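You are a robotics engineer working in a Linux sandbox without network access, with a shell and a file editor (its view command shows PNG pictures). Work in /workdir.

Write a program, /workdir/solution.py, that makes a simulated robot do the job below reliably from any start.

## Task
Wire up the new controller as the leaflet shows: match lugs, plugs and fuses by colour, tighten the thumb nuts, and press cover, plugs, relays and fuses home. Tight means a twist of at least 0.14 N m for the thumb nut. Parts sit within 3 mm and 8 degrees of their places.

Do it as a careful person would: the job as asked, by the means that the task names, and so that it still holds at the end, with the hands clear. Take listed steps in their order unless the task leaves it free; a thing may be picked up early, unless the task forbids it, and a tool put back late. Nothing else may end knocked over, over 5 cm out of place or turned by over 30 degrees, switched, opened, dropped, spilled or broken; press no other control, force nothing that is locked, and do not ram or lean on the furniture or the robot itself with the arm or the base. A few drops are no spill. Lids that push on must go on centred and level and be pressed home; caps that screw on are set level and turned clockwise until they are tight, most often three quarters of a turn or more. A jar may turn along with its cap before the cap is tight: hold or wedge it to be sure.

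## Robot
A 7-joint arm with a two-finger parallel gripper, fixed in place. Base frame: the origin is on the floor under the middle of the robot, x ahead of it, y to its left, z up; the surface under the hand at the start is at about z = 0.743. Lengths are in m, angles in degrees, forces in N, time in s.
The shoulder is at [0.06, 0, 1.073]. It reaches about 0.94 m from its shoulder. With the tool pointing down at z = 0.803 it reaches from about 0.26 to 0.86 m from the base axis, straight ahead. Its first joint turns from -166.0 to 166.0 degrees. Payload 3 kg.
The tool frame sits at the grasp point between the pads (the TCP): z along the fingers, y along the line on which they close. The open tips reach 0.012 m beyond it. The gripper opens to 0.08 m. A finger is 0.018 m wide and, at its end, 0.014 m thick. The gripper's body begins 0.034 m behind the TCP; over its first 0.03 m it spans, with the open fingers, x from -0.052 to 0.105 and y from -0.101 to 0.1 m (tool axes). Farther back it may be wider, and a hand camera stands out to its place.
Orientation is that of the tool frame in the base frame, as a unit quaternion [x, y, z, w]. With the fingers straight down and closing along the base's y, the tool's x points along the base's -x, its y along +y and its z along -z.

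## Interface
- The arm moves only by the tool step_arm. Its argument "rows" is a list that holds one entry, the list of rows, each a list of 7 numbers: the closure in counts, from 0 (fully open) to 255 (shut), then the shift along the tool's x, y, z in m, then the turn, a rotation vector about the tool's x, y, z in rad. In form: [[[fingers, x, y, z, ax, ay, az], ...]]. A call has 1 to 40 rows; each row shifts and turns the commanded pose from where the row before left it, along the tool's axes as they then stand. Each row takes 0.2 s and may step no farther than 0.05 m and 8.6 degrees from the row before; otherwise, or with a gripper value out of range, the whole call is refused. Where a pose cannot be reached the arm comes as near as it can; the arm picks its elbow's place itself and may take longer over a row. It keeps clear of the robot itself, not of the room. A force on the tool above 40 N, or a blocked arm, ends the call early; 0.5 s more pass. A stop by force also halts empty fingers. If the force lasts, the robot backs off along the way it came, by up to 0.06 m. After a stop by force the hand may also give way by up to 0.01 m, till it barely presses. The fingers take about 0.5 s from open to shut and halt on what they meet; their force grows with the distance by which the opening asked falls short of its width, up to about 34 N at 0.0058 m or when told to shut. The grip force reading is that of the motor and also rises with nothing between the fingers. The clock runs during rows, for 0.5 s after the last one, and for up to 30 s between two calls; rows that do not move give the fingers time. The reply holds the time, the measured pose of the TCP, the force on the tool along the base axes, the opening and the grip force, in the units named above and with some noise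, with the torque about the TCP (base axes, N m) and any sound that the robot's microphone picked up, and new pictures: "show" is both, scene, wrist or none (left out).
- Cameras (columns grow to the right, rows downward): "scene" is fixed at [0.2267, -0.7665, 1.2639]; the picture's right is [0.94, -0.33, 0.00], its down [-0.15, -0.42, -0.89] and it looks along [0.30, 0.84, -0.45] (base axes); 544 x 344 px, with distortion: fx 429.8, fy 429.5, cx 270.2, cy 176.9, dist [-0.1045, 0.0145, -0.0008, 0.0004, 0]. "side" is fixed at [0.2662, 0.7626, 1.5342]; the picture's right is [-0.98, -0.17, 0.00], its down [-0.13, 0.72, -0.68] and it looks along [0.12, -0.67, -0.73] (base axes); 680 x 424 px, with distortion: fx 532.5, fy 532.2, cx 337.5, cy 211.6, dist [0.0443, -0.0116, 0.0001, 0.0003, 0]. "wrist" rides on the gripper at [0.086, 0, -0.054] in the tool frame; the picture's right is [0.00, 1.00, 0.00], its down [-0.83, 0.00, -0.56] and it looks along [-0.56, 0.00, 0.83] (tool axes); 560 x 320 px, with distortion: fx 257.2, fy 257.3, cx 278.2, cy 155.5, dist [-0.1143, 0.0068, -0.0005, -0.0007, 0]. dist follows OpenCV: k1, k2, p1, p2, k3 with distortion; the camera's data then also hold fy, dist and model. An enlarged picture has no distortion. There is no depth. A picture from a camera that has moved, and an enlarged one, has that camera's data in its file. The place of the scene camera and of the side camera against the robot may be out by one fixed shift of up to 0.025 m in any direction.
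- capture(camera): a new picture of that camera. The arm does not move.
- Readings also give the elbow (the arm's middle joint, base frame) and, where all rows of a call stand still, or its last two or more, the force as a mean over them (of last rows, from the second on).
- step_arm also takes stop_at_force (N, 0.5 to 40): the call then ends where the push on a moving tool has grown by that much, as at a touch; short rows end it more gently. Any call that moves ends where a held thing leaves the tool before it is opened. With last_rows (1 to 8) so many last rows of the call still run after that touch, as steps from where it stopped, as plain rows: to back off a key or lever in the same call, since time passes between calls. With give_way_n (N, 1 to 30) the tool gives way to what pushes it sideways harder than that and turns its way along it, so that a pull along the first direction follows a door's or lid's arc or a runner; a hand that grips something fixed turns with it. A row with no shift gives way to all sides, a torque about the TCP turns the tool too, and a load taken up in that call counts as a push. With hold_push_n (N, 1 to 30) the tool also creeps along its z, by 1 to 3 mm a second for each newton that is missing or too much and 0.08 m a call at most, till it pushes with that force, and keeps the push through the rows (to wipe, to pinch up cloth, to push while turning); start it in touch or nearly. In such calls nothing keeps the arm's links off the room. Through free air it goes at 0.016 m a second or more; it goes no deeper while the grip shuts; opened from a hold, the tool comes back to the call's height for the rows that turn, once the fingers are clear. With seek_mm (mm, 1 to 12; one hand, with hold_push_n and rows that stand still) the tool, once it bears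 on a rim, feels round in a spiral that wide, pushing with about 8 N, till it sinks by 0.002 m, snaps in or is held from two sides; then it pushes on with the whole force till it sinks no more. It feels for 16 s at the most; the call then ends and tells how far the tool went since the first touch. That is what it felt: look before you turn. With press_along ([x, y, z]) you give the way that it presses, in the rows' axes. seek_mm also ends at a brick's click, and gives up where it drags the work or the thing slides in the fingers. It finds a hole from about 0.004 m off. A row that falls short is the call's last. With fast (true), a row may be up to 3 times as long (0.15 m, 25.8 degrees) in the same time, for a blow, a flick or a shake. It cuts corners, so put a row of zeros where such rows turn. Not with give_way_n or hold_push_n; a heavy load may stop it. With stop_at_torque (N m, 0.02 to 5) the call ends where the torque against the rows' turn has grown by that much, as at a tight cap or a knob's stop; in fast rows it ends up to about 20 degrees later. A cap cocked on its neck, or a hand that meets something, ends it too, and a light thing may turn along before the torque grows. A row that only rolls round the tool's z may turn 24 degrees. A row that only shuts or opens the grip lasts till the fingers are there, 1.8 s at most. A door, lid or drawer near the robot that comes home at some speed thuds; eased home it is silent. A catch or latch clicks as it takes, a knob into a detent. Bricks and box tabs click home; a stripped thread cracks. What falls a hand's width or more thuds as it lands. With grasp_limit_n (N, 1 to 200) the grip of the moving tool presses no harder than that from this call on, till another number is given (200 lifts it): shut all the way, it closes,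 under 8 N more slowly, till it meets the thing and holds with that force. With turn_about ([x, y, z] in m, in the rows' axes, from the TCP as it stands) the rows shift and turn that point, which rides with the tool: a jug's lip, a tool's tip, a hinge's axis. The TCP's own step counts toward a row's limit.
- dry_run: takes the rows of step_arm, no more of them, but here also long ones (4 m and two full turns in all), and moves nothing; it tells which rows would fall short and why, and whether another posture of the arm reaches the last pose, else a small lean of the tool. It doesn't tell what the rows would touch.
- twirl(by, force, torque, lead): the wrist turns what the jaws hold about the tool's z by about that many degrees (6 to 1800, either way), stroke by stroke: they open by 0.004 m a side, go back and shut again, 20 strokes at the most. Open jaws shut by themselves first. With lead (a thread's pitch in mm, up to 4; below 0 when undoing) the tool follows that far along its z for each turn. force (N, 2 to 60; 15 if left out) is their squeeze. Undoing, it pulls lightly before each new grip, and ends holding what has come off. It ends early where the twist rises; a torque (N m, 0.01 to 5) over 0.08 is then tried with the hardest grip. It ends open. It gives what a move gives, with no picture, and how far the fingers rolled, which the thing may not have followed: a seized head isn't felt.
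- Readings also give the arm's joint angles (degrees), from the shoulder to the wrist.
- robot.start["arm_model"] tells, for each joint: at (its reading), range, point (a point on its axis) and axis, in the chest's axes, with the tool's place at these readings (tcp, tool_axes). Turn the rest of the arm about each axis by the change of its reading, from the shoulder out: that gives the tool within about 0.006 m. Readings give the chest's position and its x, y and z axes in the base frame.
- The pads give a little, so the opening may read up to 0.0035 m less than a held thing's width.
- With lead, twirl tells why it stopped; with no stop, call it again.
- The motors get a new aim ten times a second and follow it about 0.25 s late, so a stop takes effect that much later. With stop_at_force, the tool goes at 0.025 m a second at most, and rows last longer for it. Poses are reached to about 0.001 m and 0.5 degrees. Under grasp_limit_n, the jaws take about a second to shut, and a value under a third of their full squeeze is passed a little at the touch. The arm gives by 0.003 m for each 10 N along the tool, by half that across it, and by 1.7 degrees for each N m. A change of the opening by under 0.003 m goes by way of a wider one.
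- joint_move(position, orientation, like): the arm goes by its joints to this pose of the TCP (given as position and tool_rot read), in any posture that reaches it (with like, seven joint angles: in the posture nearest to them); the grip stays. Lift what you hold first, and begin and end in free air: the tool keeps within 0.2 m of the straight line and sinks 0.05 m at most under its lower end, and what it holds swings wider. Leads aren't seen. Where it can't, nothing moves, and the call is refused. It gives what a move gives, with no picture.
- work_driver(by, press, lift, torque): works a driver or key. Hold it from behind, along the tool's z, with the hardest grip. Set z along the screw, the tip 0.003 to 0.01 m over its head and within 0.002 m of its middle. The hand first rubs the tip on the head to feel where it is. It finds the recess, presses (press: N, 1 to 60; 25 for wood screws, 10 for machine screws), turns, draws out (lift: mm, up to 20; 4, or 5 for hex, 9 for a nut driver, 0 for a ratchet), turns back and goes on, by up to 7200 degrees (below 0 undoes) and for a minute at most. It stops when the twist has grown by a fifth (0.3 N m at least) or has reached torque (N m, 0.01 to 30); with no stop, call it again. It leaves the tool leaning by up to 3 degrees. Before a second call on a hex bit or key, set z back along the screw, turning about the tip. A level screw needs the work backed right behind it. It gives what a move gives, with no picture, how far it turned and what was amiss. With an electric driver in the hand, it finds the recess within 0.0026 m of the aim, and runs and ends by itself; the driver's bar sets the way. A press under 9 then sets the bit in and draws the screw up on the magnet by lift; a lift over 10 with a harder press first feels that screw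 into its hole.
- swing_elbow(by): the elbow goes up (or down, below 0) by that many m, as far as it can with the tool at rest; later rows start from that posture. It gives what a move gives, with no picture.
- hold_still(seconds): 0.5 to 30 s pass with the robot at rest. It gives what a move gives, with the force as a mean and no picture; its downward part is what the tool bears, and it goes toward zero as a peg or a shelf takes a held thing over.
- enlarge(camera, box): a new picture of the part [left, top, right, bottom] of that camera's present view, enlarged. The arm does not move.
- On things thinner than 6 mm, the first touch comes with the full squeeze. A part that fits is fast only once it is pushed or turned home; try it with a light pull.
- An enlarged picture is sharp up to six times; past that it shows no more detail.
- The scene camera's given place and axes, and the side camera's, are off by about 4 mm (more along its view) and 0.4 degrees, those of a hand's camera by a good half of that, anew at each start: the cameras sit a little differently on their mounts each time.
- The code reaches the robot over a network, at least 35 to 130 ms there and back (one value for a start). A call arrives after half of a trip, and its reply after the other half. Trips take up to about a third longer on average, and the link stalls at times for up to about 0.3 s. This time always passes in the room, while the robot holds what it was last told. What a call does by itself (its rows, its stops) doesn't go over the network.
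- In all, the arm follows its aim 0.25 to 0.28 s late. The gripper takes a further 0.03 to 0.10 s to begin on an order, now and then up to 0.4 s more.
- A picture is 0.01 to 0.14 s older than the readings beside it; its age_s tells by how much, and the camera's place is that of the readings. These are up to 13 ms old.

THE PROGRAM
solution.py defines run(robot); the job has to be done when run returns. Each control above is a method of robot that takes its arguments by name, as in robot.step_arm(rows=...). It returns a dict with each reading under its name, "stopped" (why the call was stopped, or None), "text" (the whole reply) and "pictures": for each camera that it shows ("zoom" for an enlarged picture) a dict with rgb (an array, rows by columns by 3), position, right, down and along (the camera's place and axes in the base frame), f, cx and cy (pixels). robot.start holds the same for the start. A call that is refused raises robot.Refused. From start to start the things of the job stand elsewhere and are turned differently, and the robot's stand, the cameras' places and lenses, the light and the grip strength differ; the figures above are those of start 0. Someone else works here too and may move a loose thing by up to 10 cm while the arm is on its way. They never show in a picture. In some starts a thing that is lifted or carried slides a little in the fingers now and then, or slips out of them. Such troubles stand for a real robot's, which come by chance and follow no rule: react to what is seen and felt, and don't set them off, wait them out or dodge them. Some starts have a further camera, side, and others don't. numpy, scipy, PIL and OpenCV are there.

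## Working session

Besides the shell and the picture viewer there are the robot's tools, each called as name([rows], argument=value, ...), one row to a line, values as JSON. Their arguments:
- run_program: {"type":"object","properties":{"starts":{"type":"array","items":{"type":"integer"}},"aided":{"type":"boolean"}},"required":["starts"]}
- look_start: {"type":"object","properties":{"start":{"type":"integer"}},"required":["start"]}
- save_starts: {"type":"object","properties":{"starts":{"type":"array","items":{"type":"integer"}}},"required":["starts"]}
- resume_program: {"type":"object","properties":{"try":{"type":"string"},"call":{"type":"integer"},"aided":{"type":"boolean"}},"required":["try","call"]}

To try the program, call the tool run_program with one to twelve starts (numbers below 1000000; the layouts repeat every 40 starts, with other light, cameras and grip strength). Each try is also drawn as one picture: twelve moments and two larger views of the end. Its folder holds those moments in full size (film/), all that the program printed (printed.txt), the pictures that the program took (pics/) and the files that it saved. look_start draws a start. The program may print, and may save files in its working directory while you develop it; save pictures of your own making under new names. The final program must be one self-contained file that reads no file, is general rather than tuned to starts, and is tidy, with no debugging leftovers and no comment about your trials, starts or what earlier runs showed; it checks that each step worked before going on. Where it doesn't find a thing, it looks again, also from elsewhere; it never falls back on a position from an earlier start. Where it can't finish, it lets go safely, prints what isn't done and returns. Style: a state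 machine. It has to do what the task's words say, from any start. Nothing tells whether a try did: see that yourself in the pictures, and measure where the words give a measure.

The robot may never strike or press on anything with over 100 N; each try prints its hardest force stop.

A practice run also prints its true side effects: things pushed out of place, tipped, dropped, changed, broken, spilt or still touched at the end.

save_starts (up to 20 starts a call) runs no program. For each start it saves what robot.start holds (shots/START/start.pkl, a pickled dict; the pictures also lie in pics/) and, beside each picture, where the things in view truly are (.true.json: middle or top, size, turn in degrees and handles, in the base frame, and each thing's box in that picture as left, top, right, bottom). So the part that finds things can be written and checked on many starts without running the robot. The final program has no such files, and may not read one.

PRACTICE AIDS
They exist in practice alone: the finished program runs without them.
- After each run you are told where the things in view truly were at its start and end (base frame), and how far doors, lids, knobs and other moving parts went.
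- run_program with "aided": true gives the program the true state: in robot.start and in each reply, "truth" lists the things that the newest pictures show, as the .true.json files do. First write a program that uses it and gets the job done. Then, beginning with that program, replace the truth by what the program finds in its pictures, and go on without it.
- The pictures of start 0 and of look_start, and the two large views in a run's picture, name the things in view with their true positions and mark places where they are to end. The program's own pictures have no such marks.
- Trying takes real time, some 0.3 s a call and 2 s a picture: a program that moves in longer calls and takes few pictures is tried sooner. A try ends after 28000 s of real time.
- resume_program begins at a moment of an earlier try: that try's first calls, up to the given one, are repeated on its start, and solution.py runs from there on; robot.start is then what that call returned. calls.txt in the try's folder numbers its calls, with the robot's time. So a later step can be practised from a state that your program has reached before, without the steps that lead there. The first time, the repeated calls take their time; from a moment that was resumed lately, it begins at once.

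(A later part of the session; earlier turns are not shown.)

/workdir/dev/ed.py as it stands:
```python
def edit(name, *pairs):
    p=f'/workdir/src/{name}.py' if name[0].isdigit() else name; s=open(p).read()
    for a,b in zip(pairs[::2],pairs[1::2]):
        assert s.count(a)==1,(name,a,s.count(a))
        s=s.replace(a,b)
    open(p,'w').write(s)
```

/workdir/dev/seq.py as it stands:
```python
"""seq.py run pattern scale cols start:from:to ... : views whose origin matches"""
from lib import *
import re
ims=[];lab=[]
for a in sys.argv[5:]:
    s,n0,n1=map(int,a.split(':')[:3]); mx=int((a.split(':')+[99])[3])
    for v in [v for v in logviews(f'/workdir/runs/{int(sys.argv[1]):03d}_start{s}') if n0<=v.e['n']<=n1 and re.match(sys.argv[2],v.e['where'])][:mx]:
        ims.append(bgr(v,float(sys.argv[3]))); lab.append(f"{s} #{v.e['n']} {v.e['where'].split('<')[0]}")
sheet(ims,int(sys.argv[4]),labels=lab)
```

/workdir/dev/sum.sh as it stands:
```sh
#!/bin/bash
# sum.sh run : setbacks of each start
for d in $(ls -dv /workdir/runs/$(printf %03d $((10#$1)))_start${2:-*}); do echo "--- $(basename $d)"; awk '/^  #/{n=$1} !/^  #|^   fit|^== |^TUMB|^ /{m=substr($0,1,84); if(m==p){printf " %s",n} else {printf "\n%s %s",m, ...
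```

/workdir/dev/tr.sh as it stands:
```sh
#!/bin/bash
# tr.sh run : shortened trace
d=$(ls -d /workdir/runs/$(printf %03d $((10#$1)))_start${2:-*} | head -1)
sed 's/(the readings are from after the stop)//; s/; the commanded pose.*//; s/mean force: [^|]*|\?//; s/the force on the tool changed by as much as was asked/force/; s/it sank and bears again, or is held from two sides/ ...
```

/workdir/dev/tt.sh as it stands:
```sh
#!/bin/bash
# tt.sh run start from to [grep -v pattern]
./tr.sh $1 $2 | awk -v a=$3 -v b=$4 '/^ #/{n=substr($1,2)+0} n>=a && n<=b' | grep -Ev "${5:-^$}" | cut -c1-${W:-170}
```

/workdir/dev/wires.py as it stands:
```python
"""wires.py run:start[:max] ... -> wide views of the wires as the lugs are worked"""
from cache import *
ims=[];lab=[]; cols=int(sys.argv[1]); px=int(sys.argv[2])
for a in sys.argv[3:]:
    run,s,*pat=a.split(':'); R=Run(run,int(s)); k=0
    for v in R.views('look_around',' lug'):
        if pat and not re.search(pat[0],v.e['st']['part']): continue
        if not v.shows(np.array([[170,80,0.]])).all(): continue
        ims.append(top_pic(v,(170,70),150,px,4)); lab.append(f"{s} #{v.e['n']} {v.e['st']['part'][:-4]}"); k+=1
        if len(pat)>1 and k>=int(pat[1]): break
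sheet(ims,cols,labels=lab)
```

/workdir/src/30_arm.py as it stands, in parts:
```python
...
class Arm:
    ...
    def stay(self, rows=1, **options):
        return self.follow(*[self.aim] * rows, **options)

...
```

View /tmp/m.png

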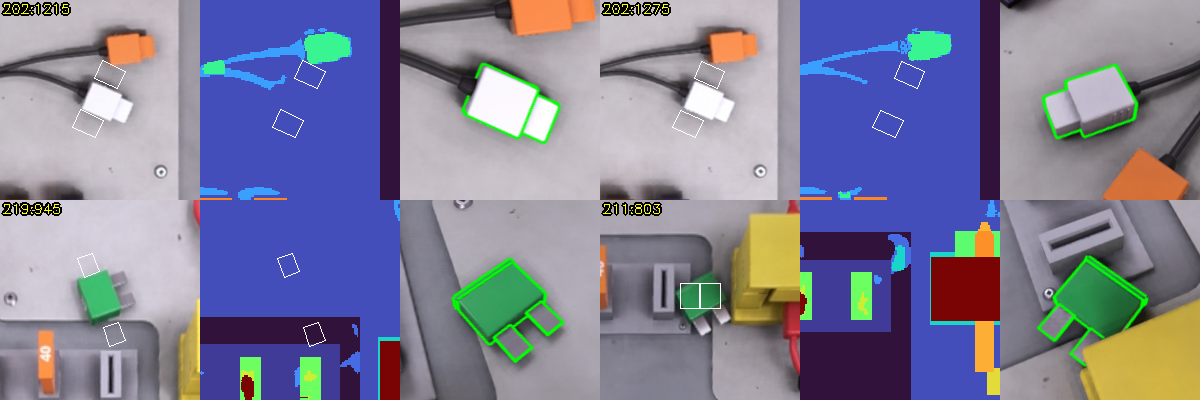

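run_program(starts=[202,207,162,167,242,247,200,219])

```text
start 202: the program ran to its end; ended at 937 s after 390 calls; force stops 38, the hardest at 70 N; side effects: none; picture: runs/039_start202/film.png
truly, at the start (base frame, m): red power lug middle [0.32, 0.511, 0.749], turned -146.0 degrees; yellow power lug middle [0.297, 0.555, 0.748], turned -44.0 degrees; green power lug middle [0.305, 0.466, 0.75], turned 37.0 degrees; blue power lug middle [0.259, 0.481, 0.749], turned -38.0 degrees; black power lug middle [0.247, 0.443, 0.748], turned -45.0 degrees; thumb nut middle [-0.001, 0.486, 0.75], turned 52.0 degrees; thumb nut middle [0.037, 0.455, 0.75], turned -33.0 degrees; thumb nut middle [0.079, 0.423, 0.75], turned -42.0 degrees; thumb nut middle [0.132, 0.379, 0.75], turned 101.0 degrees; thumb nut middle [0.138, 0.298, 0.75], turned 93.0 degrees; terminal cover middle [0.194, 0.646, 0.752], turned 40.0 degrees; white throttle plug middle [0.532, 0.234, 0.749], turned 44.0 degrees; orange hall plug middle [0.599, 0.23, 0.749], turned 52.0 degrees; purple brake plug middle [0.644, 0.292, 0.749], turned 44.0 degrees; power relay middle [0.071, 0.523, 0.765], turned -45.0 degrees; power relay middle [0.111, 0.483, 0.765], turned -45.0 degrees
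truly, at the end (base frame, m): red power lug middle [0.257, 0.371, 0.762], turned 35.0 degrees; yellow power lug middle [0.296, 0.556, 0.748], turned -43.0 degrees; green power lug middle [0.374, 0.294, 0.757], turned 112.0 degrees; blue power lug middle [0.341, 0.286, 0.761], turned 54.0 degrees; black power lug middle [0.374, 0.253, 0.763], turned 42.0 degrees; thumb nut middle [-0.001, 0.486, 0.75], turned 52.0 degrees; thumb nut middle [0.037, 0.455, 0.75], turned -33.0 degrees; thumb nut middle [0.079, 0.423, 0.75], turned -42.0 degrees; thumb nut middle [0.132, 0.379, 0.75], turned 101.0 degrees; thumb nut middle [0.138, 0.298, 0.75], turned 93.0 degrees; terminal cover middle [0.194, 0.646, 0.752], turned 40.0 degrees; white throttle plug middle [0.561, 0.218, 0.749], turned 21.0 degrees; orange hall plug middle [0.599, 0.23, 0.749], turned 52.0 degrees; purple brake plug middle [0.644, 0.292, 0.749], turned 44.0 degrees; power relay middle [0.071, 0.523, 0.765], turned -45.0 degrees; power relay middle [0.111, 0.483, 0.765], turned -45.0 degrees

start 207: the program ran to its end; ended at 946 s after 496 calls; force stops 0; side effects: none; picture: runs/039_start207/film.png
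truly, at the start (base frame, m): red power lug middle [0.416, 0.468, 0.748], turned 61.0 degrees; yellow power lug middle [0.396, 0.417, 0.749], turned -17.0 degrees; green power lug middle [0.333, 0.47, 0.748], turned -49.0 degrees; blue power lug middle [0.364, 0.322, 0.748], turned -52.0 degrees; black power lug middle [0.407, 0.328, 0.749], turned 48.0 degrees; thumb nut middle [0.071, 0.398, 0.75], turned -53.0 degrees; thumb nut middle [0.109, 0.354, 0.75], turned -43.0 degrees; thumb nut middle [0.145, 0.385, 0.75], turned 66.0 degrees; thumb nut middle [0.137, 0.328, 0.75], turned -51.0 degrees; thumb nut middle [0.217, 0.258, 0.75], turned 119.0 degrees; terminal cover middle [0.33, 0.696, 0.752], turned 71.0 degrees; white throttle plug middle [0.634, 0.126, 0.749], turned 48.0 degrees; orange hall plug middle [0.669, 0.162, 0.749], turned 43.0 degrees; purple brake plug middle [0.701, 0.236, 0.749], turned 41.0 degrees; power relay middle [0.188, 0.51, 0.76], turned -93.0 degrees; power relay middle [0.182, 0.412, 0.765], turned -45.0 degrees
truly, at the end (base frame, m): red power lug middle [0.324, 0.305, 0.764], turned 51.0 degrees; yellow power lug middle [0.356, 0.273, 0.762], turned 46.0 degrees; green power lug middle [0.382, 0.245, 0.765], turned 58.0 degrees; blue power lug middle [0.408, 0.218, 0.761], turned 68.0 degrees; black power lug middle [0.441, 0.187, 0.763], turned 57.0 degrees; thumb nut middle [0.071, 0.398, 0.75], turned -53.0 degrees; thumb nut middle [0.109, 0.354, 0.75], turned -43.0 degrees; thumb nut middle [0.145, 0.385, 0.75], turned 66.0 degrees; thumb nut middle [0.137, 0.328, 0.75], turned -51.0 degrees; thumb nut middle [0.217, 0.258, 0.75], turned 119.0 degrees; terminal cover middle [0.33, 0.696, 0.752], turned 71.0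 degrees; white throttle plug middle [0.634, 0.126, 0.749], turned 48.0 degrees; orange hall plug middle [0.669, 0.162, 0.749], turned 43.0 degrees; purple brake plug middle [0.701, 0.236, 0.749], turned 41.0 degrees; power relay middle [0.188, 0.51, 0.76], turned -93.0 degrees; power relay middle [0.182, 0.412, 0.765], turned -45.0 degrees

start 162: the program ran to its end; ended at 1132 s after 571 calls; force stops 3, the hardest at 40 N; side effects: none; picture: runs/039_start162/film.png
truly, at the start (base frame, m): red power lug middle [0.32, 0.511, 0.749], turned -146.0 degrees; yellow power lug middle [0.297, 0.555, 0.748], turned -44.0 degrees; green power lug middle [0.305, 0.466, 0.75], turned 37.0 degrees; blue power lug middle [0.259, 0.481, 0.749], turned -38.0 degrees; black power lug middle [0.247, 0.443, 0.748], turned -45.0 degrees; thumb nut middle [-0.001, 0.486, 0.75], turned 52.0 degrees; thumb nut middle [0.037, 0.455, 0.75], turned -33.0 degrees; thumb nut middle [0.079, 0.423, 0.75], turned -42.0 degrees; thumb nut middle [0.132, 0.379, 0.75], turned 101.0 degrees; thumb nut middle [0.138, 0.298, 0.75], turned 93.0 degrees; terminal cover middle [0.194, 0.646, 0.752], turned 40.0 degrees; white throttle plug middle [0.532, 0.234, 0.749], turned 44.0 degrees; orange hall plug middle [0.599, 0.23, 0.749], turned 52.0 degrees; purple brake plug middle [0.644, 0.292, 0.749], turned 44.0 degrees; power relay middle [0.071, 0.523, 0.765], turned -45.0 degrees; power relay middle [0.111, 0.483, 0.765], turned -45.0 degrees
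truly, at the end (base frame, m): red power lug middle [0.377, 0.639, 0.751], turned -69.0 degrees; yellow power lug middle [0.327, 0.58, 0.748], turned -60.0 degrees; green power lug middle [0.294, 0.459, 0.74], turned 36.0 degrees; blue power lug middle [0.343, 0.284, 0.762], turned 45.0 degrees; black power lug middle [0.373, 0.254, 0.763], turned 46.0 degrees; thumb nut middle [-0.001, 0.486, 0.75], turned 52.0 degrees; thumb nut middle [0.037, 0.455, 0.75], turned -33.0 degrees; thumb nut middle [0.079, 0.423, 0.75], turned -42.0 degrees; thumb nut middle [0.132, 0.379, 0.75], turned 101.0 degrees; thumb nut middle [0.138, 0.298, 0.75], turned 93.0 degrees; terminal cover middle [0.194, 0.646, 0.752], turned 40.0 degrees; white throttle plug middle [0.556, 0.221, 0.749], turned 21.0 degrees; orange hall plug middle [0.599, 0.23, 0.749], turned 52.0 degrees; purple brake plug middle [0.644, 0.292, 0.749], turned 44.0 degrees; power relay middle [0.071, 0.523, 0.765], turned -45.0 degrees; power relay middle [0.111, 0.483, 0.765], turned -45.0 degrees

start 167: the program ran to its end; ended at 619 s after 333 calls; force stops 1, the hardest at 40 N; side effects: none; picture: runs/039_start167/film.png
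truly, at the start (base frame, m): red power lug middle [0.416, 0.468, 0.748], turned 61.0 degrees; yellow power lug middle [0.396, 0.417, 0.749], turned -17.0 degrees; green power lug middle [0.333, 0.47, 0.748], turned -49.0 degrees; blue power lug middle [0.364, 0.322, 0.748], turned -52.0 degrees; black power lug middle [0.407, 0.328, 0.749], turned 48.0 degrees; thumb nut middle [0.071, 0.398, 0.75], turned -53.0 degrees; thumb nut middle [0.109, 0.354, 0.75], turned -43.0 degrees; thumb nut middle [0.145, 0.385, 0.75], turned 66.0 degrees; thumb nut middle [0.137, 0.328, 0.75], turned -51.0 degrees; thumb nut middle [0.217, 0.258, 0.75], turned 119.0 degrees; terminal cover middle [0.33, 0.696, 0.752], turned 71.0 degrees; white throttle plug middle [0.634, 0.126, 0.749], turned 48.0 degrees; orange hall plug middle [0.669, 0.162, 0.749], turned 43.0 degrees; purple brake plug middle [0.701, 0.236, 0.749], turned 41.0 degrees; power relay middle [0.188, 0.51, 0.76], turned -93.0 degrees; power relay middle [0.182, 0.412, 0.765], turned -45.0 degrees
truly, at the end (base frame, m): red power lug middle [0.325, 0.304, 0.761], turned 47.0 degrees; yellow power lug middle [0.353, 0.273, 0.765], turned 50.0 degrees; green power lug middle [0.381, 0.247, 0.762], turned 60.0 degrees; blue power lug middle [0.418, 0.207, 0.762], turned 23.0 degrees; black power lug middle [0.446, 0.181, 0.764], turned 34.0 degrees; thumb nut middle [0.071, 0.398, 0.75], turned -53.0 degrees; thumb nut middle [0.109, 0.354, 0.75], turned -43.0 degrees; thumb nut middle [0.145, 0.385, 0.75], turned 66.0 degrees; thumb nut middle [0.137, 0.328, 0.75], turned -51.0 degrees; thumb nut middle [0.217, 0.258, 0.75], turned 119.0 degrees; terminal cover middle [0.33, 0.696, 0.752], turned 71.0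 degrees; white throttle plug middle [0.634, 0.126, 0.749], turned 48.0 degrees; orange hall plug middle [0.669, 0.162, 0.749], turned 43.0 degrees; purple brake plug middle [0.701, 0.236, 0.749], turned 41.0 degrees; power relay middle [0.188, 0.51, 0.76], turned -93.0 degrees; power relay middle [0.182, 0.412, 0.765], turned -45.0 degrees

start 242: the program ran to its end; ended at 569 s after 324 calls; force stops 7, the hardest at 40 N; side effects: none; picture: runs/039_start242/film.png
truly, at the start (base frame, m): red power lug middle [0.32, 0.511, 0.749], turned -146.0 degrees; yellow power lug middle [0.297, 0.555, 0.748], turned -44.0 degrees; green power lug middle [0.305, 0.466, 0.75], turned 37.0 degrees; blue power lug middle [0.259, 0.481, 0.749], turned -38.0 degrees; black power lug middle [0.247, 0.443, 0.748], turned -45.0 degrees; thumb nut middle [-0.001, 0.486, 0.75], turned 52.0 degrees; thumb nut middle [0.037, 0.455, 0.75], turned -33.0 degrees; thumb nut middle [0.079, 0.423, 0.75], turned -42.0 degrees; thumb nut middle [0.132, 0.379, 0.75], turned 101.0 degrees; thumb nut middle [0.138, 0.298, 0.75], turned 93.0 degrees; terminal cover middle [0.194, 0.646, 0.752], turned 40.0 degrees; white throttle plug middle [0.532, 0.234, 0.749], turned 44.0 degrees; orange hall plug middle [0.599, 0.23, 0.749], turned 52.0 degrees; purple brake plug middle [0.644, 0.292, 0.749], turned 44.0 degrees; power relay middle [0.071, 0.523, 0.765], turned -45.0 degrees; power relay middle [0.111, 0.483, 0.765], turned -45.0 degrees
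truly, at the end (base frame, m): red power lug middle [0.251, 0.377, 0.764], turned 61.0 degrees; yellow power lug middle [0.28, 0.346, 0.761], turned 59.0 degrees; green power lug middle [0.314, 0.313, 0.76], turned 40.0 degrees; blue power lug middle [0.343, 0.284, 0.763], turned 47.0 degrees; black power lug middle [0.373, 0.254, 0.761], turned 44.0 degrees; thumb nut middle [-0.001, 0.486, 0.75], turned 52.0 degrees; thumb nut middle [0.037, 0.455, 0.75], turned -33.0 degrees; thumb nut middle [0.079, 0.423, 0.75], turned -42.0 degrees; thumb nut middle [0.132, 0.379, 0.75], turned 101.0 degrees; thumb nut middle [0.138, 0.298, 0.75], turned 93.0 degrees; terminal cover middle [0.194, 0.646, 0.752], turned 40.0 degrees; white throttle plug middle [0.562, 0.219, 0.749], turned 30.0 degrees; orange hall plug middle [0.599, 0.23, 0.749], turned 52.0 degrees; purple brake plug middle [0.644, 0.292, 0.749], turned 44.0 degrees; power relay middle [0.071, 0.523, 0.765], turned -45.0 degrees; power relay middle [0.111, 0.483, 0.765], turned -45.0 degrees

start 247: the program ran to its end; ended at 917 s after 472 calls; force stops 4, the hardest at 40 N; side effects: none; picture: runs/039_start247/film.png
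truly, at the start (base frame, m): red power lug middle [0.416, 0.468, 0.748], turned 61.0 degrees; yellow power lug middle [0.396, 0.417, 0.749], turned -17.0 degrees; green power lug middle [0.333, 0.47, 0.748], turned -49.0 degrees; blue power lug middle [0.364, 0.322, 0.748], turned -52.0 degrees; black power lug middle [0.407, 0.328, 0.749], turned 48.0 degrees; thumb nut middle [0.071, 0.398, 0.75], turned -53.0 degrees; thumb nut middle [0.109, 0.354, 0.75], turned -43.0 degrees; thumb nut middle [0.145, 0.385, 0.75], turned 66.0 degrees; thumb nut middle [0.137, 0.328, 0.75], turned -51.0 degrees; thumb nut middle [0.217, 0.258, 0.75], turned 119.0 degrees; terminal cover middle [0.33, 0.696, 0.752], turned 71.0 degrees; white throttle plug middle [0.634, 0.126, 0.749], turned 48.0 degrees; orange hall plug middle [0.669, 0.162, 0.749], turned 43.0 degrees; purple brake plug middle [0.701, 0.236, 0.749], turned 41.0 degrees; power relay middle [0.188, 0.51, 0.76], turned -93.0 degrees; power relay middle [0.182, 0.412, 0.765], turned -45.0 degrees
truly, at the end (base frame, m): red power lug middle [0.325, 0.304, 0.762], turned 50.0 degrees; yellow power lug middle [0.352, 0.275, 0.763], turned 56.0 degrees; green power lug middle [0.379, 0.246, 0.764], turned 64.0 degrees; blue power lug middle [0.41, 0.216, 0.762], turned 61.0 degrees; black power lug middle [0.445, 0.182, 0.763], turned 37.0 degrees; thumb nut middle [0.071, 0.398, 0.75], turned -53.0 degrees; thumb nut middle [0.109, 0.354, 0.75], turned -43.0 degrees; thumb nut middle [0.145, 0.385, 0.75], turned 66.0 degrees; thumb nut middle [0.137, 0.328, 0.75], turned -51.0 degrees; thumb nut middle [0.217, 0.258, 0.75], turned 119.0 degrees; terminal cover middle [0.33, 0.696, 0.752], turned 71.0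 degrees; white throttle plug middle [0.634, 0.126, 0.749], turned 48.0 degrees; orange hall plug middle [0.669, 0.162, 0.749], turned 43.0 degrees; purple brake plug middle [0.701, 0.236, 0.749], turned 41.0 degrees; power relay middle [0.188, 0.51, 0.76], turned -93.0 degrees; power relay middle [0.182, 0.412, 0.765], turned -45.0 degrees

start 200: the program ran to its end; ended at 260 s after 140 calls; force stops 0; side effects: none; picture: runs/039_start200/film.png
truly, at the start (base frame, m): red power lug middle [0.617, 0.283, 0.749], turned -115.0 degrees; yellow power lug middle [0.568, 0.274, 0.748], turned -90.0 degrees; green power lug middle [0.51, 0.258, 0.748], turned -90.0 degrees; blue power lug middle [0.471, 0.248, 0.748], turned -87.0 degrees; black power lug middle [0.441, 0.16, 0.748], turned -89.0 degrees; thumb nut middle [0.281, 0.379, 0.75], turned -93.0 degrees; thumb nut middle [0.308, 0.342, 0.75], turned -90.0 degrees; thumb nut middle [0.285, 0.272, 0.75], turned -87.0 degrees; thumb nut middle [0.29, 0.229, 0.75], turned -19.0 degrees; thumb nut middle [0.282, 0.092, 0.75], turned 156.0 degrees; terminal cover middle [0.577, 0.38, 0.752], turned -1.0 degrees; white throttle plug middle [0.485, -0.187, 0.749], turned -2.0 degrees; orange hall plug middle [0.55, -0.175, 0.749], turned 5.0 degrees; purple brake plug middle [0.606, -0.206, 0.749], turned 0.0 degrees; power relay middle [0.37, 0.37, 0.765], turned -90.0 degrees; power relay middle [0.373, 0.305, 0.765], turned 178.0 degrees
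truly, at the end (base frame, m): red power lug middle [0.395, 0.134, 0.761], turned 1.0 degrees; yellow power lug middle [0.393, 0.096, 0.762], turned 11.0 degrees; green power lug middle [0.393, 0.055, 0.762], turned 14.0 degrees; blue power lug middle [0.394, 0.013, 0.763], turned 15.0 degrees; black power lug middle [0.393, -0.034, 0.764], turned -1.0 degrees; thumb nut middle [0.281, 0.379, 0.75], turned -93.0 degrees; thumb nut middle [0.308, 0.342, 0.75], turned -90.0 degrees; thumb nut middle [0.285, 0.272, 0.75], turned -87.0 degrees; thumb nut middle [0.29, 0.229, 0.75], turned -19.0 degrees; thumb nut middle [0.282, 0.092, 0.75], turned 156.0 degrees; terminal cover middle [0.577, 0.38, 0.752], turned -1.0 degrees; white throttle plug middle [0.487, -0.197, 0.749], turned -16.0 degrees; orange hall plug middle [0.554, -0.182, 0.749], turned -9.0 degrees; purple brake plug middle [0.606, -0.206, 0.749], turned 0.0 degrees; power relay middle [0.37, 0.37, 0.765], turned -90.0 degrees; power relay middle [0.373, 0.305, 0.765], turned 178.0 degrees

start 219: the program ran to its end; ended at 798 s after 429 calls; force stops 0; side effects: none; picture: runs/039_start219/film.png
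truly, at the start (base frame, m): red power lug middle [0.297, 0.518, 0.75], turned -37.0 degrees; yellow power lug middle [0.26, 0.564, 0.749], turned -50.0 degrees; green power lug middle [0.32, 0.472, 0.748], turned -139.0 degrees; blue power lug middle [0.293, 0.421, 0.75], turned 47.0 degrees; black power lug middle [0.26, 0.44, 0.748], turned -42.0 degrees; thumb nut middle [0.002, 0.47, 0.75], turned -30.0 degrees; thumb nut middle [0.04, 0.448, 0.75], turned -46.0 degrees; thumb nut middle [0.081, 0.43, 0.75], turned -56.0 degrees; thumb nut middle [0.113, 0.405, 0.75], turned -45.0 degrees; thumb nut middle [0.125, 0.357, 0.75], turned -34.0 degrees; terminal cover middle [0.182, 0.702, 0.752], turned 44.0 degrees; white throttle plug middle [0.559, 0.241, 0.749], turned 37.0 degrees; orange hall plug middle [0.606, 0.249, 0.749], turned 46.0 degrees; purple brake plug middle [0.659, 0.288, 0.749], turned 47.0 degrees; power relay middle [0.092, 0.587, 0.755], turned -29.0 degrees; power relay middle [0.111, 0.483, 0.765], turned -45.0 degrees
truly, at the end (base frame, m): red power lug middle [0.256, 0.373, 0.761], turned 41.0 degrees; yellow power lug middle [0.281, 0.347, 0.762], turned 59.0 degrees; green power lug middle [0.309, 0.318, 0.762], turned 67.0 degrees; blue power lug middle [0.338, 0.288, 0.765], turned 67.0 degrees; black power lug middle [0.373, 0.254, 0.764], turned 45.0 degrees; thumb nut middle [0.002, 0.47, 0.75], turned -30.0 degrees; thumb nut middle [0.04, 0.448, 0.75], turned -46.0 degrees; thumb nut middle [0.081, 0.43, 0.75], turned -56.0 degrees; thumb nut middle [0.113, 0.405, 0.75], turned -45.0 degrees; thumb nut middle [0.125, 0.357, 0.75], turned -34.0 degrees; terminal cover middle [0.182, 0.702, 0.752], turned 44.0 degrees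; white throttle plug middle [0.56, 0.24, 0.749], turned 34.0 degrees; orange hall plug middle [0.606, 0.249, 0.749], turned 46.0 degrees; purple brake plug middle [0.659, 0.288, 0.749], turned 47.0 degrees; power relay middle [0.092, 0.587, 0.755], turned -29.0 degrees; power relay middle [0.111, 0.483, 0.765], turned -45.0 degrees
```

```bash
cd /workdir/dev; ./sum.sh 39 | sed -E 's/stopped in row [0-9]+: the force on the tool passed its limit at ([0-9]+) N.*(#[0-9]+)/F\1 \2/' | cut -c1-120 | awk '/F[0-9]+ #/{printf "%s; ", $0; next} {print}' | cut -c1-600 | head -80; python wires.py 6 200 39:202:'green|red':12 39:162:'green|red':6 39:242:'green|red':6
```

```text
--- 039_start162
green lug: the red lug is in the way #75
red lug: it is no longer where it was seen #80
green lug: the red lug is in the way #98
green lug: the fingers do not hold it as planned #243
green lug: the yellow lug is in the way #269 #326
green lug: it is nowhere to be seen #560
OUT OF TIME #564
Not done: green lug, yellow lug, red lug. #571
--- 039_start167
black lug: the blue lug is in the way #20
blue lug: the fingers do not hold it as planned #31
black lug: the blue lug is in the way #38
blue lug: there was no room to grip it #48
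black lug: the blue lug is in the way #55
blue lug: there was no room to grip it #65
black lug: the blue lug is in the way #72 #108
The controller is wired up. #333
--- 039_start200
The controller is wired up. #140
--- 039_start202
blue lug: F57 #66; blue lug: F70 #79; blue lug: F46 #80; blue lug: F61 #93; blue lug: F54 #94; blue lug: F63 #107; blue lug: F42 #108; blue lug: F52 #121; blue lug: F40 #122; blue lug: F54 #135; blue lug: F60 #136; blue lug: F53 #149; SKIPPED blue lug #149
green lug: F40 #150; green lug: F55 #163; green lug: F48 #164; green lug: F60 #177; green lug: F56 #178; green lug: F46 #191; green lug: F40 #192; green lug: F63 #205; green lug: F40 #206; green lug: F46 #219; green lug: F44 #220; green lug: F47 #233; SKIPPED green lug #233
yellow lug: F44 #234; yellow lug: F54 #247; yellow lug: F40 #248; yellow lug: F59 #261; yellow lug: F41 #262; yellow lug: F59 #275; yellow lug: F56 #276; yellow lug: F51 #289; yellow lug: F44 #290; yellow lug: F54 #303; yellow lug: F40 #304; yellow lug: F47 #317; SKIPPED yellow lug #317
red lug: F40 #318; red lug: F63 #331; OUT OF TIME #383
The controller is wired up. #390
--- 039_start207
black lug: the blue lug is in the way #17
blue lug: the fingers do not hold it as planned #27
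black lug: the blue lug is in the way #34
blue lug: there was no room to grip it #44
black lug: the blue lug is in the way #51 #85
black lug: it is no longer where it was seen #146
black lug: the fingers do not hold it as planned #172
black lug: the green lug is in the way #203
green lug: the yellow lug is in the way #280
yellow lug: stopped in row 5: the force on the tool changed by as much as was asked; #295
green lug: the yellow lug is in the way #307
green lug: stopped in row 3: the held thing left the tool; the commanded pose is now #349
yellow lug: the red lug is in the way #386 #417
OUT OF TIME #489
The controller is wired up. #496
--- 039_start219
blue lug: the green lug is in the way #149
green lug: the fingers meet something beside it #166
blue lug: there was no room to grip it #214
yellow lug: the red lug is in the way #350
The controller is wired up. #429
--- 039_start242
black lug: it is not home yet #36 #59
green lug: the red lug is in the way #108
green lug: stopped in row 15: the force on the tool changed by as much as was asked; #143
green lug: stopped in row 28: the force on the tool changed by as much as was asked; #169
green lug: the ring does not go over the stud #201
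The controller is wired up. #324
--- 039_start247
black lug: the blue lug is in the way #29
blue lug: the fingers do not hold it as planned #41
black lug: the blue lug is in the way #52
blue lug: there was no room to grip it #62
black lug: the blue lug is in the way #73 #120
black lug: the green lug is in the way #212 #236
black lug: it is not home yet #295
green lug: the yellow lug is in the way #349
yellow lug: stopped in row 5: the force on the tool changed by as much as was asked; #364
OUT OF TIME #465
The controller is wired up. #472
```

View /tmp/m.png

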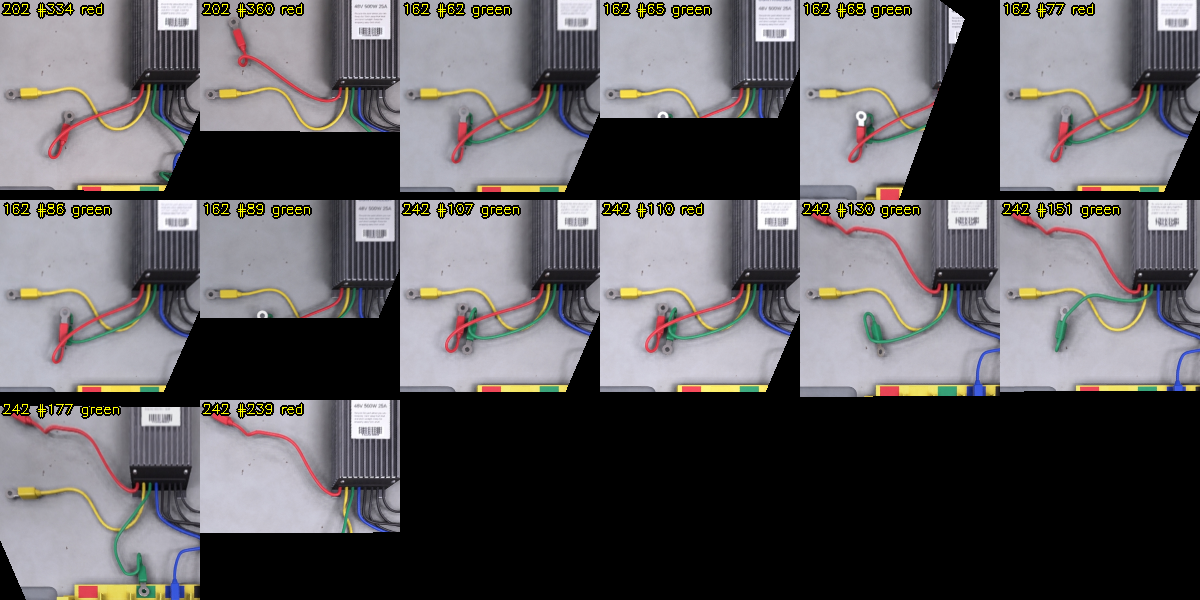

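```bash
cd /workdir/dev && W=170 ./tt.sh 39 202 34 68 'fit' | head -44; python seq.py 39 '' 0.5 4 202:12:66:12
```

```text
 #34 view 10 view_of_stud<look_at_seat at [20. -84. 22.]
== search blue lug (after call 34, cpu 6)
 #35 t66 travel<look_around p[85.9 147.7 237.1] y0 l3 d[1.3 -2.3 1. ] F[-0.6 -0. -0.1] w18.7/0 
 #36 view 11 look_around<search at [150. 150. 5.]
 #37 view 12 identify<identify at [100. 149. 6.]
== plan blue lug (after call 37, cpu 8)
 route cost 7.7 w11/20 y-82 l2 m20 -> seat y-0 l0 m43 coil 83
== approach blue lug (after call 37, cpu 8)
 #38 t71 travel<approach p[99.2 139.7 66.9] y-83 l2 d[-1.3 0.3 -0.7] F[-0.5 0.5 -0.1] w20.2/0 
 #39 view 13 approach at [98. 157. 6.]
== pick_up blue lug (after call 39, cpu 8)
 #40 t73 settle<reach_down p[99.6 141. 30.2] y-82 l2 d[-0.5 1.5 -1.1] F[-0. 1.3 -0.2] w20.2/0 
 #41 t74 settle<reach_down p[100. 139.9 30.9] y-82 l2 d[-0.2 0.4 -0.4] F[0.1 0.6 0. ] w20.2/0 
 #42 t76 touch<reach_down p[100.1 139.2 18.4] y-82 l2 d[-0. -0.2 0.2] F[1. -0.1 -0.1] w20.2/0 heard: thud
 #43 t77 grasp<pick_up p[100. 139.1 18.3] y-82 l2 d[-0.1 -0.3 0.1] F[0.3 -0.1 -0. ] w11.0/16 
 #44 t78 grasp<pick_up p[100. 139.1 18.3] y-82 l2 d[-0.1 -0.3 0.1] F[0. -0.1 0.1] w11.0/16 
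 #45 t79 grasp<pick_up p[100. 139.1 18.3] y-82 l2 d[-0.1 -0.3 0.1] F[0.2 -0.1 -0.4] w10.8/44 
 #46 t81 touch<pick_up p[73.7 140.5 21.4] y-82 l2 d[1.6 -0.7 1.2] F[0.8 -0.3 -0.3] w10.8/44 
 #47 t82 pick_up p[72. 140.9 47.4] y-83 l2 d[-0.2 -0.3 1.4] F[0.8 -2.3 -0.8] w10.8/44 
 #48 t90 travel<carry p[36.9 -43. 50.6] y-0 l0 d[0.7 -1.1 0.8] F[0.9 -0.2 -0.4] w10.8/44 
 #49 view 14 pose_in_hand<carry at [19. -43. 39.]
== put_in blue lug (after call 49, cpu 9)
 #50 t92 settle<install p[33.8 -42. 43. ] y0 l2 d[0.7 -0.2 1.5] F[-1.3 0.1 -0.7] w10.8/44 
 #51 t93 settle<install p[33.1 -42.7 42.2] y0 l2 d[-0.1 -0.9 0.7] F[-0.8 -0. 2.9] w10.8/44 
 #52 t94 settle<install p[33.3 -41.8 42.2] y0 l2 d[0.2 0.1 0.7] F[-0.5 -0.5 2.5] w10.8/44 
 #53 t98 press<seek p[32.1 -41.7 31.8] y0 l3 d[0. 0. 0.] F[-1.1 0.5 2.8] w10.8/44 went: [-0.0009, -0.0007, -0.0102] | stop 8: sank
 #54 t103 let_go<install p[32.1 -41.9 31.8] y0 l3 d[-0.1 -0.2 0. ] F[-0.1 -1.3 -0. ] w11.6/0 
 #55 t105 let_go<install p[32.1 -41.9 31.8] y0 l3 d[-0.1 -0.2 0. ] F[-0.1 -0.6 -0. ] w11.5/0 
 #56 t106 touch<let_go p[32.1 -41.9 31.8] y0 l3 d[-3.1 -0.2 -0. ] F[-6.6 -0.1 2. ] w11.5/0 
 #57 t112 let_go<install p[32.1 -41.9 31.8] y0 l3 d[-3.1 -0.2 -0. ] F[-0.1 -0. 0. ] w11.5/0 
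 #58 t114 let_go<install p[32.1 -41.9 31.8] y0 l3 d[-3.1 -0.2 -0. ] F[-0.2 -0.1 0.1] w11.5/0 
 #59 t115 touch<let_go p[32.2 -41.9 31.8] y0 l2 d[0. 0. 0.] F[0.5 0.1 0.8] w11.5/0 stop 2: force
 #60 t121 let_go<install p[32.1 -42. 31.8] y0 l3 d[-0.1 -0.1 0. ] F[-0. 0. 0.1] w11.5/0 
 #61 t122 let_go<install p[32.1 -42. 31.8] y0 l3 d[-0.1 -0.1 0. ] F[0.2 -0.2 -0.1] w11.5/0 
 #62 t124 touch<let_go p[32.2 -41.9 31.8] y0 l2 d[-3. -0. -0.] F[-8.6 0.1 5.3] w11.5/0 
 #63 t130 let_go<install p[32.2 -41.9 31.8] y0 l2 d[-3. -0. -0.] F[0.3 0.1 0. ] w11.5/0 
 #64 t132 let_go<install p[32.2 -41.9 31.8] y0 l2 d[-3. -0. -0.] F[0.1 0.1 0. ] w11.5/0 
 #65 t133 touch<let_go p[32.2 -41.9 31.7] y0 l2 d[0. 0. 0.] F[0.7 -0.7 0.7] w11.5/0 stop 2: force
 #66 t135 let_go<install p[32.1 -42. 31.9] y0 l3 d[0. 0. 0.] F[4.1 2.4 -4.2] w11.2/0 stop 3: the force on the tool passed its limit at 57 N 
blue lug: stop 3: the force on the tool passed its limit at 57 N 
== recover blue lug (after call 66, cpu 9)
 #67 t140 let_go<let_go_safely p[32.1 -42. 31.9] y0 l3 d[-0. 0. 0.] F[2.9 1.6 -0.9] w11.6/0 
 #68 t142 let_go<let_go_safely p[32.1 -42. 31.9] y0 l3 d[-0. 0. 0.] F[3. 1.7 -0.9] w11.5/0 
```

View /tmp/m.png

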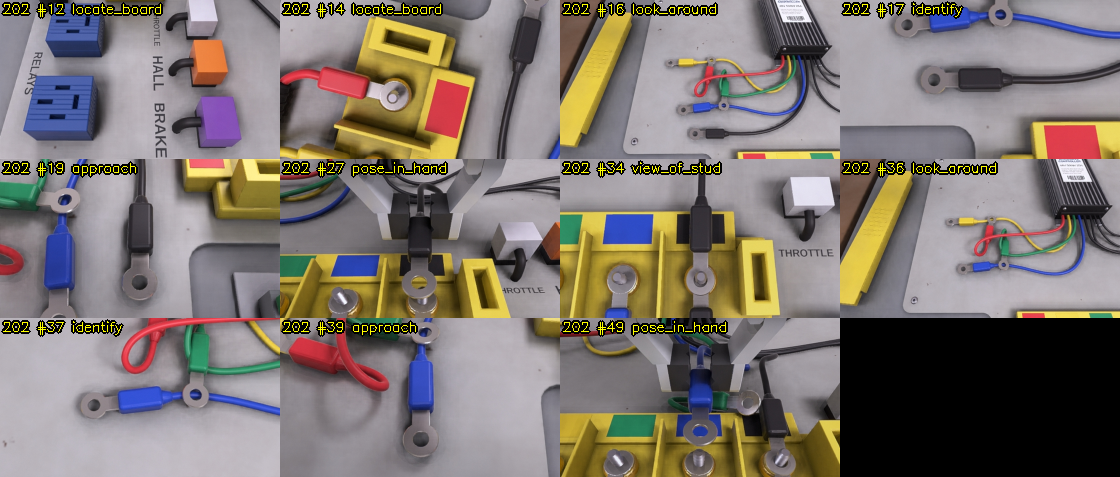

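```bash
cd /workdir/dev && python - <<'EOF'
from ed import edit
edit('30_arm','''Where they have no room to open, they first ease along the way out."""''','''Where they have no room to open, they shut lightly and slide along the way out."""''',
'''            self.stay(opening=width + 1)
''','''            self.stay(opening=0, grasp_limit_n=2)
''')
EOF
grep -E "thud" ../runs/039_start{162,242}/trace.txt ../runs/038_start202/trace.txt ../runs/036_start162/trace.txt | cut -c1-140 | head; grep "passed its limit" ../runs/039_start{242,247,167}/trace.txt | cut -c1-150;  python seq.py 39 'look_around|identify|approach|pose_in' 0.5 4 162:10:64:8 242:60:110:4; cat resume.py
```

```text
../runs/039_start242/trace.txt:  #76 t149 press<seek p[ 37.3 -84.3  26.5] y0 l11 d[0. 0. 0.] F[ 0.7 -0.4  3.4] w11.2/32 mean force: [0.76, 0.25, 3.43]
../runs/039_start242/trace.txt:  #200 t374 press<seek p[38.2  1.9 37.9] y-3 l9 d[0. 0. 0.] F[-0.2 -0.1  5.2] w3.2/32 mean force: [-0.11, -0.23, 5.21] 
../runs/039_start242/trace.txt:  #201 t376 press<seek p[37.7  2.5 37.2] y-3 l9 d[0. 0. 0.] F[-0.2 -0.6  0.7] w3.3/32 stopped in row 1: the force on th
../runs/039_start242/trace.txt:  #202 t377 touch<let_go_safely p[37.   2.7 37.7] y-2 l9 d[0. 0. 0.] F[-1.  -0.1 -0.4] w3.3/32 stopped in row 1: the fo
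../runs/039_start242/trace.txt:  #203 t379 let_go<let_go_safely p[36.7  2.5 37.4] y-3 l9 d[0. 0. 0.] F[-4.8 -0.4 11.3] w7.8/0 mean force: [-3.12, -3.6
../runs/039_start242/trace.txt:  #204 t380 let_go<let_go_safely p[36.7  2.6 37.4] y-2 l9 d[0. 0. 0.] F[-43.5  -5.3  87.3] w7.8/0 mean force: [-27.06, 
../runs/039_start242/trace.txt:  #206 t383 let_go<let_go_safely p[36.   2.8 36.6] y-3 l8 d[0. 0. 0.] F[-11.8  -2.1  24.8] w4.5/3 mean force: [-6.89, -
../runs/039_start247/trace.txt:  #62 t120 drag p[67.8 69.1 23.5] y0 l0 d[0. 0. 0.] F[0.5 0.5 1.6] w0.0/0 stopped in row 8: the force on the tool passe
../runs/039_start247/trace.txt:  #144 t284 let_go<set_down p[ 82.6 175.3  12.9] y112 l0 d[0. 0. 0.] F[-3.  -1.2  3.8] w15.1/0 mean force: [-1.28, -2.9
../runs/039_start247/trace.txt:  #342 t686 press<seek p[ 36.3 -42.1  25.9] y-1 l9 d[0. 0. 0.] F[-1.   0.4  3.6] w11.3/24 mean force: [-0.98, -0.37, 3.
../runs/039_start247/trace.txt:  #361 t715 grasp<pick_up p[154.5 108.8  18.7] y121 l1 d[0. 0. 0.] F[1.4 1.1 1.3] w19.3/2 mean force: [0.22, 1.77, 1.28
../runs/039_start167/trace.txt:  #48 t73 drag p[54.7 56.3 23.6] y0 l0 d[0. 0. 0.] F[ 0.9 -0.5 -0.3] w0.0/0 stopped in row 2: the force on the tool pas
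"""resume.py rundir call|'part name' : writes ex/_resume.py for that moment; prints the call"""
from lib import *
import base64
d=sys.argv[1]; d=rundir(d) if d.isdigit() else '/workdir/runs/'+d
L=readlog(d)
if sys.argv[2].isdigit():
    n=int(sys.argv[2]); st=dict([e for e in L if e['kind']=='state' and e['n']<=n][-1],n=n); k=len([e for e in L if e['n']<=n]); L.insert(k,st)
else: k=[i for i,e in enumerate(L) if e['kind']=='state' and e['state']=='search' and sys.argv[2] in e['part']][0]
mv=[e for e in L[:k] if e['kind']=='move'][-1]; mo=[e for e in L if 'mount' in e][-1]['mount']
R=dict(L[k],start=L[0]['start'],shape=L[0]['shape'],mount=mo,opening=mv['opening'],aim=mo['to_work']@inverse(mv['mount']['to_work'])@mv['aim'])
if len(sys.argv)>3: R['state']=sys.argv[3]
open('/workdir/ex/_resume.py','w').write(f"import base64\nRESUME=pickle.loads(base64.b64decode({base64.b64encode(pickle.dumps(R))!r}))\n")
print('call',L[k]['n'],R['state'],R['part'])
```

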